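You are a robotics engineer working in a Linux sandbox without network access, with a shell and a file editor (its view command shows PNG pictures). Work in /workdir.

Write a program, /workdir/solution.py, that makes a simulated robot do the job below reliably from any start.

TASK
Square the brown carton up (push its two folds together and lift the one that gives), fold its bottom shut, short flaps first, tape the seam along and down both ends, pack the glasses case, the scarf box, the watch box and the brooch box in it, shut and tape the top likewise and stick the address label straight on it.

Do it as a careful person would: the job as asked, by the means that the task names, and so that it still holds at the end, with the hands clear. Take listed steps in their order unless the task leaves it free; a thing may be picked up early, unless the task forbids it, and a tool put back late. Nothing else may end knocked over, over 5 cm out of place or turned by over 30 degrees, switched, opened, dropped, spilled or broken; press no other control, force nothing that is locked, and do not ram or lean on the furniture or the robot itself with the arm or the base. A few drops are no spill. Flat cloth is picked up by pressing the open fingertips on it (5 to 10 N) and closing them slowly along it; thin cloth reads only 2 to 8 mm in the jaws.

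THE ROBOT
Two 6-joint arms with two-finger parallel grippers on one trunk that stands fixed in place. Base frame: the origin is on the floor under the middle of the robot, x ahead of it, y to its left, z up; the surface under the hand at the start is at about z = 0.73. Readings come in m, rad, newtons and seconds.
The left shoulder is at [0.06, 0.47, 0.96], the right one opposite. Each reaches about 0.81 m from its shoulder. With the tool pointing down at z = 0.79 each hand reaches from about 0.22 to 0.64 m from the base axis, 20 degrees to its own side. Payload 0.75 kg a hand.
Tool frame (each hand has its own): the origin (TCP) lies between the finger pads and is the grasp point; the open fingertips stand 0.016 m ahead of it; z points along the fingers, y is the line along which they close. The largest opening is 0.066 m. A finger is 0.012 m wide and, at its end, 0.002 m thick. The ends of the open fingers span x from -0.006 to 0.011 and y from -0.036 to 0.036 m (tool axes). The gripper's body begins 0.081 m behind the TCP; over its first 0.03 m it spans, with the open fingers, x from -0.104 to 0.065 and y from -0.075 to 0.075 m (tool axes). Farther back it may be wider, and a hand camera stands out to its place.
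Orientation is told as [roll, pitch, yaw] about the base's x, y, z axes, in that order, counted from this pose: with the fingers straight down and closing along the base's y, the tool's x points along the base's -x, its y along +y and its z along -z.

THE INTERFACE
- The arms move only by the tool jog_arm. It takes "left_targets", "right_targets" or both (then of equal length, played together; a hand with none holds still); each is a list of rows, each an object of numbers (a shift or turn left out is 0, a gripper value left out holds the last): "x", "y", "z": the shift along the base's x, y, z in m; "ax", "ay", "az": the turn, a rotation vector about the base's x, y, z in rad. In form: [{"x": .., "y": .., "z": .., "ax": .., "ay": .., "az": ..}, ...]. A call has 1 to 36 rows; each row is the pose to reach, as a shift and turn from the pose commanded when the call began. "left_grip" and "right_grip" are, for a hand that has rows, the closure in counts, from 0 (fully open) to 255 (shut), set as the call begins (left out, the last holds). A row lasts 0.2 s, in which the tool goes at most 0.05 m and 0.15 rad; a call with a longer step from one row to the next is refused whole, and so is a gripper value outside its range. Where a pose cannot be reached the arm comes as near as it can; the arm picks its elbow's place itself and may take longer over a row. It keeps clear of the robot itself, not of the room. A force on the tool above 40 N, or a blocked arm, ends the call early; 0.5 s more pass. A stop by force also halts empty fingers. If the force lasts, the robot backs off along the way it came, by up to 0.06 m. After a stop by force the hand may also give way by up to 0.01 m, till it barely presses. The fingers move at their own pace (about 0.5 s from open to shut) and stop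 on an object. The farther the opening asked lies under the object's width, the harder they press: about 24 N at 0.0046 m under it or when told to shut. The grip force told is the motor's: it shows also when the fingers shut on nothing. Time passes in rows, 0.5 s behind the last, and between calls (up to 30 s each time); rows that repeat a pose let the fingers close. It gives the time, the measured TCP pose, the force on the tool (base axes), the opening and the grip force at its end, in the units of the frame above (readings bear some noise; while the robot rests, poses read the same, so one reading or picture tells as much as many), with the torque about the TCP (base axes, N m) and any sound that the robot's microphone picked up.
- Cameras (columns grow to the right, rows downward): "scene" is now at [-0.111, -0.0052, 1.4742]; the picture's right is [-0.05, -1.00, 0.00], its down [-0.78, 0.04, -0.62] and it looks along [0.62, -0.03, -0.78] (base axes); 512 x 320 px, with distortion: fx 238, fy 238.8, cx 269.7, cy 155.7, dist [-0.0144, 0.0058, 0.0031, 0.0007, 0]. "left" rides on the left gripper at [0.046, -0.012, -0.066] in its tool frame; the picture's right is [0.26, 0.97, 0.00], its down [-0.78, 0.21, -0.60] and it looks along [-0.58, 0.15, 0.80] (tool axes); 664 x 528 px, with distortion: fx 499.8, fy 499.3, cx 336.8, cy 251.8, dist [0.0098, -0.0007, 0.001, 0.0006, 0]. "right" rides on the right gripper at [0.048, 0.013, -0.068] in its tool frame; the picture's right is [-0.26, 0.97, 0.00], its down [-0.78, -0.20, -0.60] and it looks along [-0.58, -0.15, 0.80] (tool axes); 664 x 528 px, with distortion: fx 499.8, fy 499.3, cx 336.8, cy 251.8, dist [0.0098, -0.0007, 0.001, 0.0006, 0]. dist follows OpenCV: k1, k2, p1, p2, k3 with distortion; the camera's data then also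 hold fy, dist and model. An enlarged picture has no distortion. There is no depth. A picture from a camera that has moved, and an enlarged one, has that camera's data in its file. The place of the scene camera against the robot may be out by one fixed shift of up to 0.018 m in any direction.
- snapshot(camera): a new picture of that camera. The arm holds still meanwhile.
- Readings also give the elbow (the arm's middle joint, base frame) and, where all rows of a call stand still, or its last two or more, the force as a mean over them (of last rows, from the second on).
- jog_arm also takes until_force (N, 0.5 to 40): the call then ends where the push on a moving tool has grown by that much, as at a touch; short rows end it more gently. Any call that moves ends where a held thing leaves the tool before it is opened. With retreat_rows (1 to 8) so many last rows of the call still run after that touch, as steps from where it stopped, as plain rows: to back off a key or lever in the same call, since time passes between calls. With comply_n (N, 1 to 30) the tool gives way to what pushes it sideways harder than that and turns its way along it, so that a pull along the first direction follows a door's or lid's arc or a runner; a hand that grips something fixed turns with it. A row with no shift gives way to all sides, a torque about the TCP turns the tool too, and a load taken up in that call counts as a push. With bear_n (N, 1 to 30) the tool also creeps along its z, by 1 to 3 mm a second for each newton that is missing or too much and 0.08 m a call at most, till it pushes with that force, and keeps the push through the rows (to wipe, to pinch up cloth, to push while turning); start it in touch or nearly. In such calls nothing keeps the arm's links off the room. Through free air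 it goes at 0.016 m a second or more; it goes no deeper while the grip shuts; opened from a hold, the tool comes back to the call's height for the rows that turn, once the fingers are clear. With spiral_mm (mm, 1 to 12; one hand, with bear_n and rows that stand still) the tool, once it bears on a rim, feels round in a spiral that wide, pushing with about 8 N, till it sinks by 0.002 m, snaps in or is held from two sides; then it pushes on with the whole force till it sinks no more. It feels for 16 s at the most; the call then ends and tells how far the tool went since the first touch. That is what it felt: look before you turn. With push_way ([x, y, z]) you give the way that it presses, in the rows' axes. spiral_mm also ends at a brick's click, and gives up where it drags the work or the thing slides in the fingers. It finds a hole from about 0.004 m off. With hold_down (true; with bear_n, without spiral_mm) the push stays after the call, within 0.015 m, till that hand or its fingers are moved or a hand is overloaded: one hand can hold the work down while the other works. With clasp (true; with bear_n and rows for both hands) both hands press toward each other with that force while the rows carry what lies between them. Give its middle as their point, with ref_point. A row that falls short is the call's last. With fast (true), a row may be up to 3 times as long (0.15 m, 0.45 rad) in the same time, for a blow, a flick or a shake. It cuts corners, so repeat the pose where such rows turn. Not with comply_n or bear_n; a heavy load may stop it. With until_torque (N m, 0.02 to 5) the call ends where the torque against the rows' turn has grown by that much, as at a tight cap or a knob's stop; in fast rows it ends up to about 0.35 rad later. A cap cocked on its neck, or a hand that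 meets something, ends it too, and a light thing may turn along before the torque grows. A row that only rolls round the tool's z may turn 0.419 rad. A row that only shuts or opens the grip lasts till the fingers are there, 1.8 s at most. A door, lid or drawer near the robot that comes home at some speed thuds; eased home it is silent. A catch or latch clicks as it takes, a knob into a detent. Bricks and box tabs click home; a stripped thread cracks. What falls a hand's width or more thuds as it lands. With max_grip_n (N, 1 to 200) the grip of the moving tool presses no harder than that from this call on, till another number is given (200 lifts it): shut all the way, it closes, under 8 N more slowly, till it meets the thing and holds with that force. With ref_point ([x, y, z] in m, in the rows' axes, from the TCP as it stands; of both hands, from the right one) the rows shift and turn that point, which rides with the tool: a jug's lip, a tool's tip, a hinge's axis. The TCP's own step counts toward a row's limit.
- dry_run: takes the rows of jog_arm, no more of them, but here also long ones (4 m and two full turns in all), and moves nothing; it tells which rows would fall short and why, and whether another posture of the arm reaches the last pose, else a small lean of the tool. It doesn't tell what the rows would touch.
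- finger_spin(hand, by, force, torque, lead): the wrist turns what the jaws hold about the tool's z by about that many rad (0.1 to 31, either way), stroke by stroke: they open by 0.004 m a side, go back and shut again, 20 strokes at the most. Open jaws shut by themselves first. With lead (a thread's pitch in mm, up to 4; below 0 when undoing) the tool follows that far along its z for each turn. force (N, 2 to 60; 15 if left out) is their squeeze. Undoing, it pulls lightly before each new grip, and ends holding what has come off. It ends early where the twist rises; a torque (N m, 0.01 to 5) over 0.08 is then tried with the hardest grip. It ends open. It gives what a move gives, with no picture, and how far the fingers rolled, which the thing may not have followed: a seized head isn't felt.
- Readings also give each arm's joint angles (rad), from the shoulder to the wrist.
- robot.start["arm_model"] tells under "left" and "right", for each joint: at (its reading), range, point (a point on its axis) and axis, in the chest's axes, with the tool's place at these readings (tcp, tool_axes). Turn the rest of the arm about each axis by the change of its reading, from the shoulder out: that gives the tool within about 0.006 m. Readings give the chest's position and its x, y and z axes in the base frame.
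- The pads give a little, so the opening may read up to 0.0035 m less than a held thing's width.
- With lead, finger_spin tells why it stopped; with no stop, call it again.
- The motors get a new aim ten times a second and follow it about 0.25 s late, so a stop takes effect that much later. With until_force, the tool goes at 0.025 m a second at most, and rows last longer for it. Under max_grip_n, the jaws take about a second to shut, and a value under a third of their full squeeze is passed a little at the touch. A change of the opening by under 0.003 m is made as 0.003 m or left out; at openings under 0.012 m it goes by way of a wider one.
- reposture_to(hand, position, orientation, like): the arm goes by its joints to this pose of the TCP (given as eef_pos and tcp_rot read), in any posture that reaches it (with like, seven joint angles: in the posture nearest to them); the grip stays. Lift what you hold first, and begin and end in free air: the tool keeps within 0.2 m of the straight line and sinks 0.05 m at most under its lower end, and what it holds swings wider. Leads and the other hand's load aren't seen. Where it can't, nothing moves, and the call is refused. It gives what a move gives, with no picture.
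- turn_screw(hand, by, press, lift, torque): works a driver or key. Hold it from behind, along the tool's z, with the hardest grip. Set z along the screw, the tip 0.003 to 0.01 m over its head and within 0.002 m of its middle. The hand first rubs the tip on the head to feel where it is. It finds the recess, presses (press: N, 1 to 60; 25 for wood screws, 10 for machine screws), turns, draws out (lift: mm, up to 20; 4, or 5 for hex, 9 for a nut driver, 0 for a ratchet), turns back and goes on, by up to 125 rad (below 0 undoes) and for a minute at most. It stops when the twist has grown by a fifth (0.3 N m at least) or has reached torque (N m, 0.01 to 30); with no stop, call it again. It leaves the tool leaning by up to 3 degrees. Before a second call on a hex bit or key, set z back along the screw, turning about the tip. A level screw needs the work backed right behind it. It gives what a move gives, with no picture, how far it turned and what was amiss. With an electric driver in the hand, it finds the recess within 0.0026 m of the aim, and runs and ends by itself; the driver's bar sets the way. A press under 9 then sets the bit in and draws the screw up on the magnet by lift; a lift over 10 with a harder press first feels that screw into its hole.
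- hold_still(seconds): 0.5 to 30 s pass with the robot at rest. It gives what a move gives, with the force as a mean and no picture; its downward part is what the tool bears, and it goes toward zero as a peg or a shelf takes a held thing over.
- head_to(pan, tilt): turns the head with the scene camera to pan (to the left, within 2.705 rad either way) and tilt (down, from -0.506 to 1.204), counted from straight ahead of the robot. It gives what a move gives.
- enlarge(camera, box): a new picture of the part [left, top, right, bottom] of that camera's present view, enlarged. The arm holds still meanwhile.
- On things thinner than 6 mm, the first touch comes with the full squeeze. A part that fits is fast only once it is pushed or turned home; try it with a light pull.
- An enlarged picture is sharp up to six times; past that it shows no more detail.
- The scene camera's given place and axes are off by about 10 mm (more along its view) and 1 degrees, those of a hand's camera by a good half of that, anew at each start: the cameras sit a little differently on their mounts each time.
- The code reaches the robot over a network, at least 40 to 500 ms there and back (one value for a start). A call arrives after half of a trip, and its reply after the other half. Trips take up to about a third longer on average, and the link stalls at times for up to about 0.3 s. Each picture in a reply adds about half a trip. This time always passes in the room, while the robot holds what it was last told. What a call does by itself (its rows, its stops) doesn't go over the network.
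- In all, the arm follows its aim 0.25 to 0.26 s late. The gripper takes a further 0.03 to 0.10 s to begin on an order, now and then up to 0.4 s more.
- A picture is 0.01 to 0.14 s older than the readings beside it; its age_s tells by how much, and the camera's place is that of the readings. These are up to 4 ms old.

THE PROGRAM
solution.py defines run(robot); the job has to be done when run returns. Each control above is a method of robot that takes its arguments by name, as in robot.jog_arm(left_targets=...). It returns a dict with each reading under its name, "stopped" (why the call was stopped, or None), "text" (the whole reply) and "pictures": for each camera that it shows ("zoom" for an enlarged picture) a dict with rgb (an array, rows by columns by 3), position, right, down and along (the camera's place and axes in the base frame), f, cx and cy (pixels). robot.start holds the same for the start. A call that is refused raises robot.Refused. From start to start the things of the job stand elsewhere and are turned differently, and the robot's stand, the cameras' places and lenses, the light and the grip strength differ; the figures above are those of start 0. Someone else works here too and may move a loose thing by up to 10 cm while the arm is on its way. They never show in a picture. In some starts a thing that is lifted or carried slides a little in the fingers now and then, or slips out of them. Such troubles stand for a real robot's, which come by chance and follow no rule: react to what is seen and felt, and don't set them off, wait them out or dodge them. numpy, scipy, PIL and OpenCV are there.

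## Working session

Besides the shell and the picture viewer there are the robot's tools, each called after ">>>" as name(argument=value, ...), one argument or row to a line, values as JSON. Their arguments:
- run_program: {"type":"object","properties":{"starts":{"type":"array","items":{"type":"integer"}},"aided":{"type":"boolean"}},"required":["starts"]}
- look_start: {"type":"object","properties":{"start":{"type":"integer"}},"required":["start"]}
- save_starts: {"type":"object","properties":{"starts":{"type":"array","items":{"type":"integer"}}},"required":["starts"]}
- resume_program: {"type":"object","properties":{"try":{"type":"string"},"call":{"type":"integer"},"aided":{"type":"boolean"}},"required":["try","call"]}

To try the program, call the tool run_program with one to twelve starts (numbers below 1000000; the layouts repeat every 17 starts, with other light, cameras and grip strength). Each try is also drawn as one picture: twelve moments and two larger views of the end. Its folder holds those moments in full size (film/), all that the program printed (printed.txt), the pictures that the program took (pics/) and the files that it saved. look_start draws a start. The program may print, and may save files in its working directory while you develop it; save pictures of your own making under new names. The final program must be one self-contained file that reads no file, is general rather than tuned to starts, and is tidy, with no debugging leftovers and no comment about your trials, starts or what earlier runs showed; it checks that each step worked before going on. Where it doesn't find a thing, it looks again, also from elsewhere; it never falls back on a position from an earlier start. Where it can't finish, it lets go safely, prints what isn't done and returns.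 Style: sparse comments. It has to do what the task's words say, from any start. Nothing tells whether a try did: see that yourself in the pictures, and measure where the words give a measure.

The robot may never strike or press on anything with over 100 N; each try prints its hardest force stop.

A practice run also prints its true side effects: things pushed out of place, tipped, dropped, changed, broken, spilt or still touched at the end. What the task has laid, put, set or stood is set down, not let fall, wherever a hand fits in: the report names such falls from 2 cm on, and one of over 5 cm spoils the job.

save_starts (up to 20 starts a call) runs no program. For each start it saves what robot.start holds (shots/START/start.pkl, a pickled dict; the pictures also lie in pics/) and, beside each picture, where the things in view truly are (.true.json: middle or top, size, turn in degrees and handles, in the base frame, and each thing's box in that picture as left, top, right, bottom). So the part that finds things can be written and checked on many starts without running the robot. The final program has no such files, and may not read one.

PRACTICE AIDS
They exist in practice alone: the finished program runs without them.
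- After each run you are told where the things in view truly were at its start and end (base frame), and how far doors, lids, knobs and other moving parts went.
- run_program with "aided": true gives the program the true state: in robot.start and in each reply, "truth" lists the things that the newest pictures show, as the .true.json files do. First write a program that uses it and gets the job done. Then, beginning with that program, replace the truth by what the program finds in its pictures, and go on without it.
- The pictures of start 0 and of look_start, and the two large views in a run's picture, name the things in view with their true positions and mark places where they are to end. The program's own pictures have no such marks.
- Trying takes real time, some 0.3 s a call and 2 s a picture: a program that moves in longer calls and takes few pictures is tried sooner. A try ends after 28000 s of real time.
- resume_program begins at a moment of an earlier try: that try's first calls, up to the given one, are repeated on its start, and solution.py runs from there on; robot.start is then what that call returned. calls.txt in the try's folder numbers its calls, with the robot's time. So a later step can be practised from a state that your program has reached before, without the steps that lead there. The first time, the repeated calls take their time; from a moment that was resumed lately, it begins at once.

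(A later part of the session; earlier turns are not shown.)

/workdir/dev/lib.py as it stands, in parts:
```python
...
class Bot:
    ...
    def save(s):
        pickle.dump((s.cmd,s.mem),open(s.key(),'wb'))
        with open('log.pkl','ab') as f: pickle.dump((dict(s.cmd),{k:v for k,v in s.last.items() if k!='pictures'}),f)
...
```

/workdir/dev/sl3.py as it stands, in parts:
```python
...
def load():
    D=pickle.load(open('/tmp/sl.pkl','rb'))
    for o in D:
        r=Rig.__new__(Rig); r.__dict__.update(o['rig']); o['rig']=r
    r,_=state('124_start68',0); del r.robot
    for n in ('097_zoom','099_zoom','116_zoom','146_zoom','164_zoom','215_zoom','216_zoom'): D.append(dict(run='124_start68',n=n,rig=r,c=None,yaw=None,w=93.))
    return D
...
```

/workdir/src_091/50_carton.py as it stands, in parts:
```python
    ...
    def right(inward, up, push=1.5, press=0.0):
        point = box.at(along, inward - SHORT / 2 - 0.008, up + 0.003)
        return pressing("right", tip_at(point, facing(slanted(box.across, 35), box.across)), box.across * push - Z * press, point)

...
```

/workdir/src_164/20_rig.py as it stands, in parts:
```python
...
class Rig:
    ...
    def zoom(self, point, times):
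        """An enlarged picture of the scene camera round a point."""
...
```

View /workdir/v/far.png

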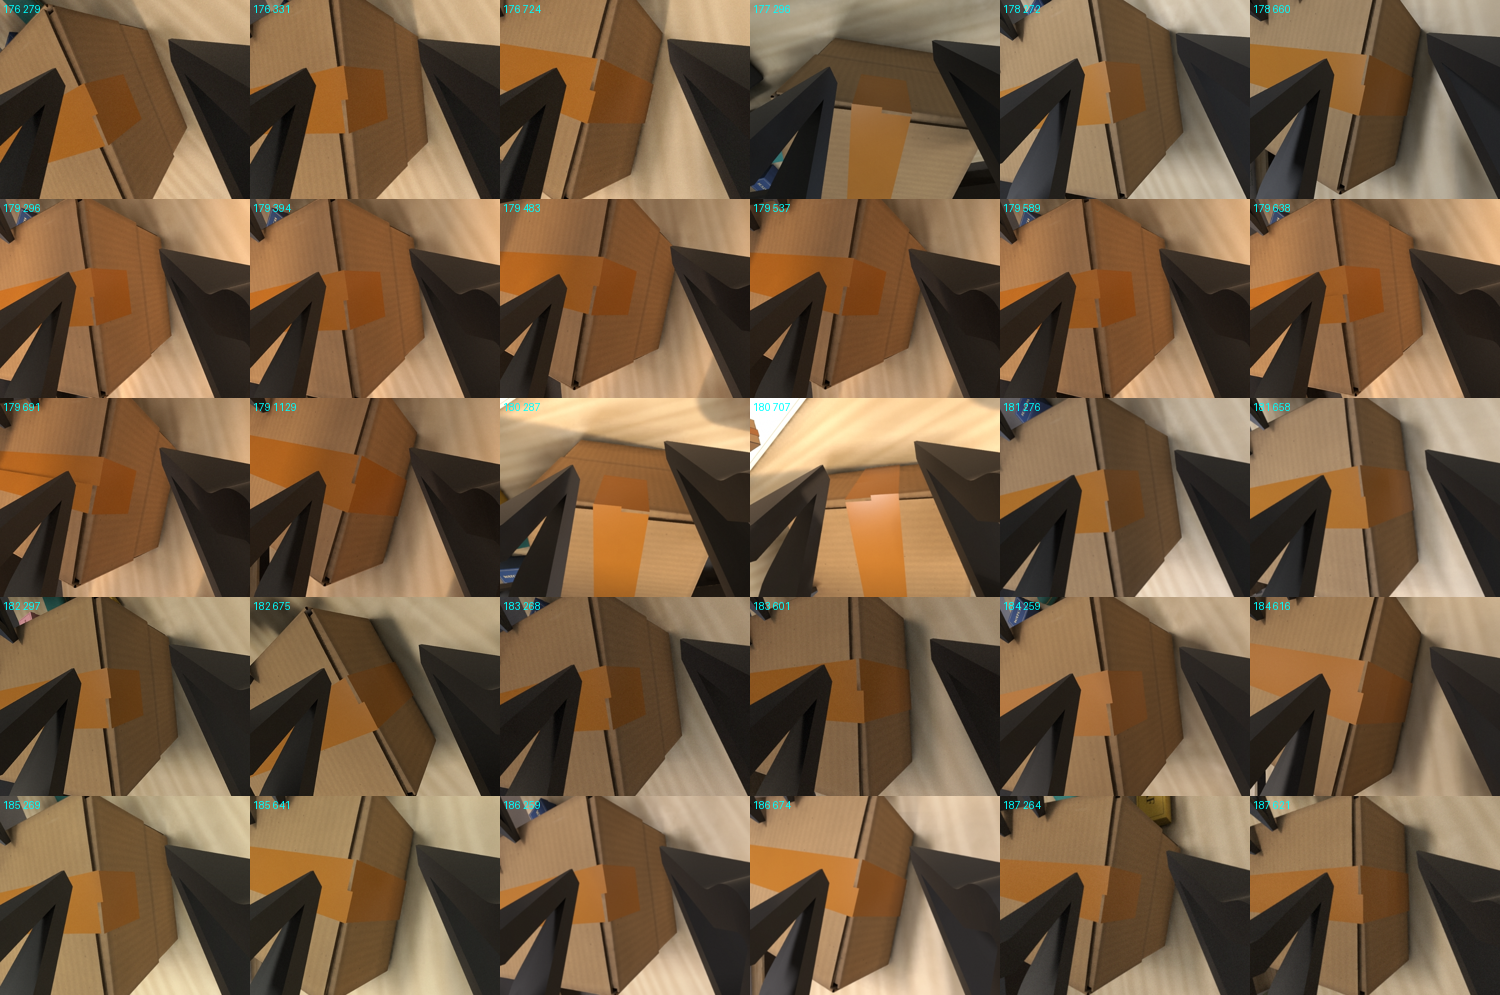

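View /workdir/v/gunall.png

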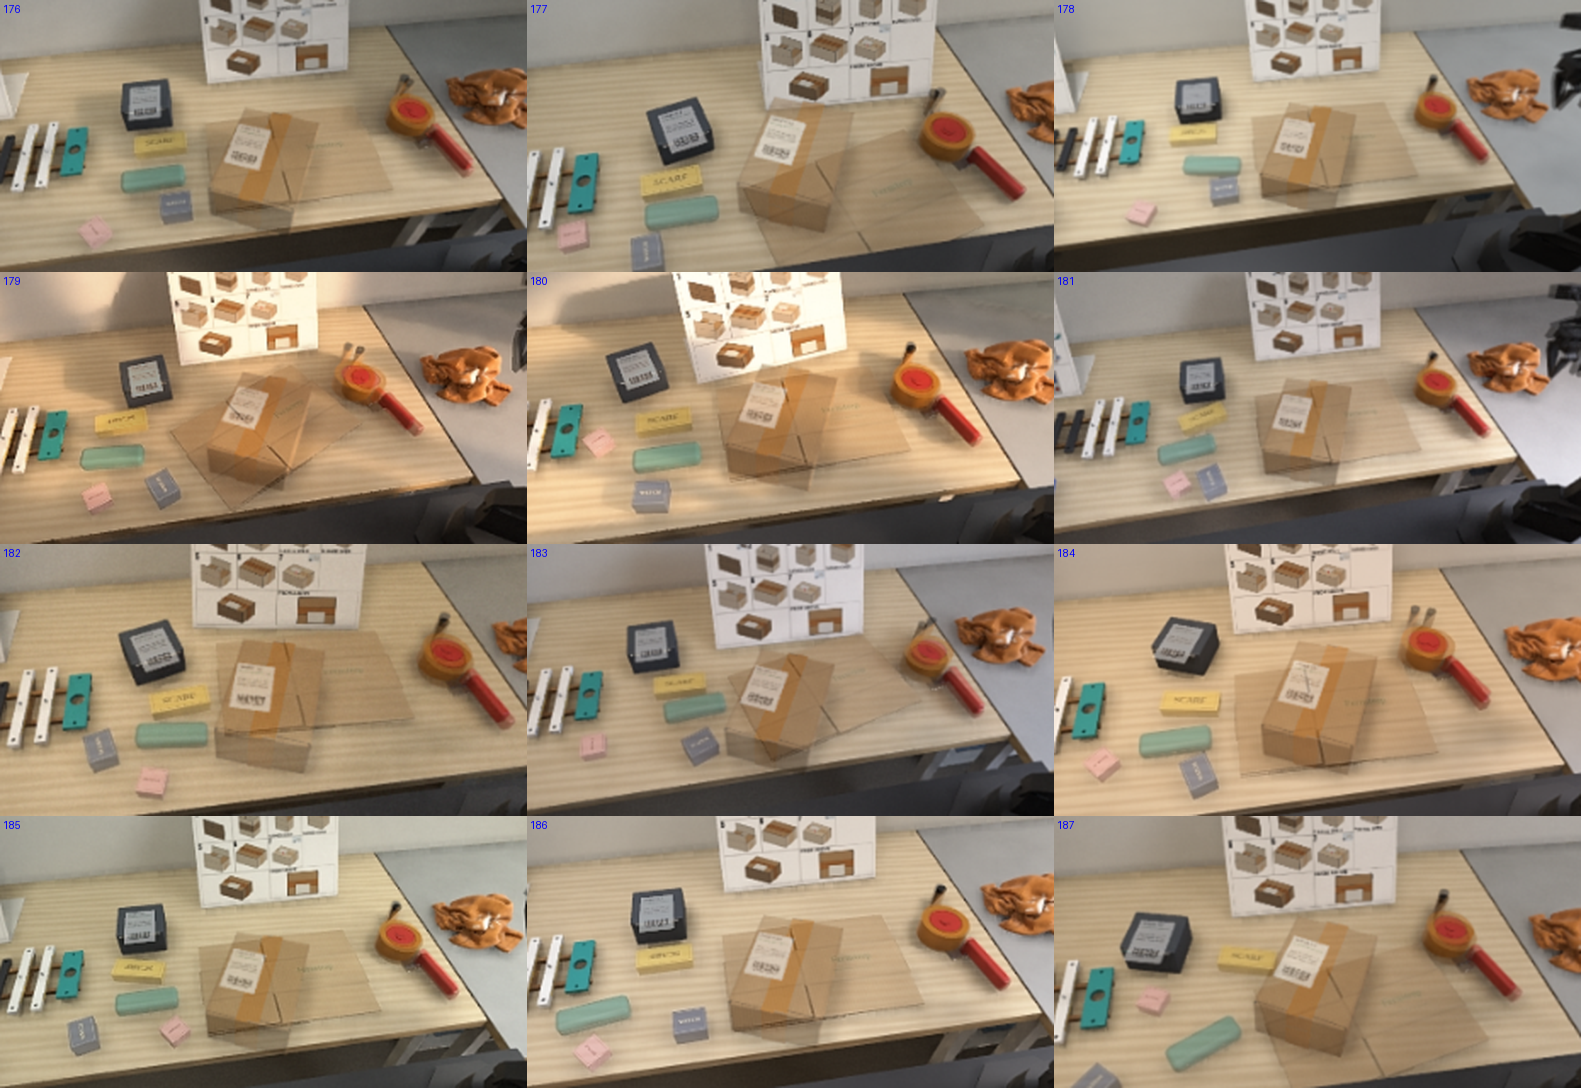

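```bash
cd /workdir && python - <<'E'
import json,glob,re,numpy as np,cv2
from PIL import Image, ImageDraw
num=lambda s:int(re.findall(r'/(\d+)_[a-z]+\.json',s)[0])
def proj(d,P):
    q=np.array(P)-d['position']; z=q@d['along']; fx=d.get('f',d.get('fx'))
    return np.array([d['cx']+fx*(q@d['right'])/z, d['cy']+fx*(q@d['down'])/z]),fx/z
out=[]
for s in range(176,188):
    fs=sorted(glob.glob(f'runs/164_start{s}/pics/*zoom.json'),key=num); best=(-1,)
    for f in fs[len(fs)//3:]:
        d=json.load(open(f)); im=Image.open(f[:-4]+'png').convert('RGB'); c,k=proj(d,[0.43,-0.19,0.78])
        t=im.crop(tuple(int(v) for v in (*(c-k*.15),*(c+k*.15)))).resize((300,300))
        h=cv2.cvtColor(np.array(t),cv2.COLOR_RGB2HSV).astype(int)[40:260,60:260]; H,S,V=h[...,0],h[...,1],h[...,2]
        n=[((H>70)&(H<100)&(S>80)).sum(),((H>102)&(H<128)&(S>70)&(V>45)).sum(),(((H>160)|(H<5))&(S>50)&(S<150)&(V>90)).sum(),((H>21)&(H<32)&(S>140)).sum()]
        w=np.log(np.array(n)+20.).sum()
        if w>best[0]: best=(w,t,num(f))
    ImageDraw.Draw(best[1]).text((3,3),f'{s} {best[2]}',fill=(0,0,255)); out.append(best[1])
f=sorted(glob.glob('runs/164_start177/pics/*right.json'),key=num)[-1]
t=Image.open(f[:-4]+'png').convert('RGB').resize((300,300)); ImageDraw.Draw(t).text((3,3),f'177 far {num(f)}',fill=(0,255,255)); out.append(t)
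W=Image.new('RGB',(1500,900))
for i,im in enumerate(out): W.paste(im,((i%5)*300,(i//5)*300))
W.save('v/inside.png')
E
```

```text
(no output)
```

View /workdir/v/inside.png

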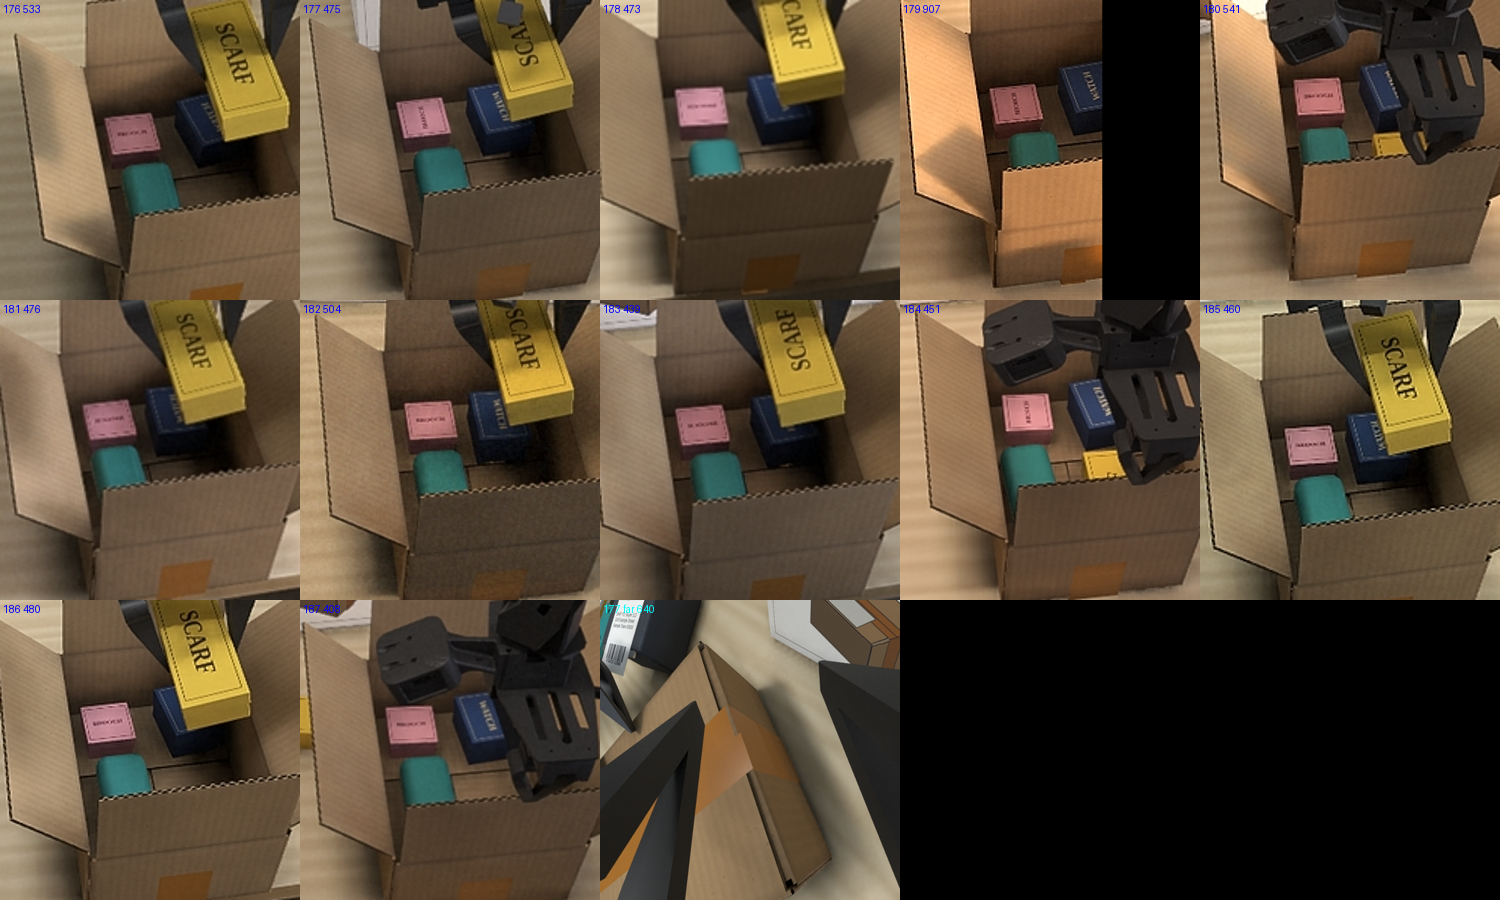

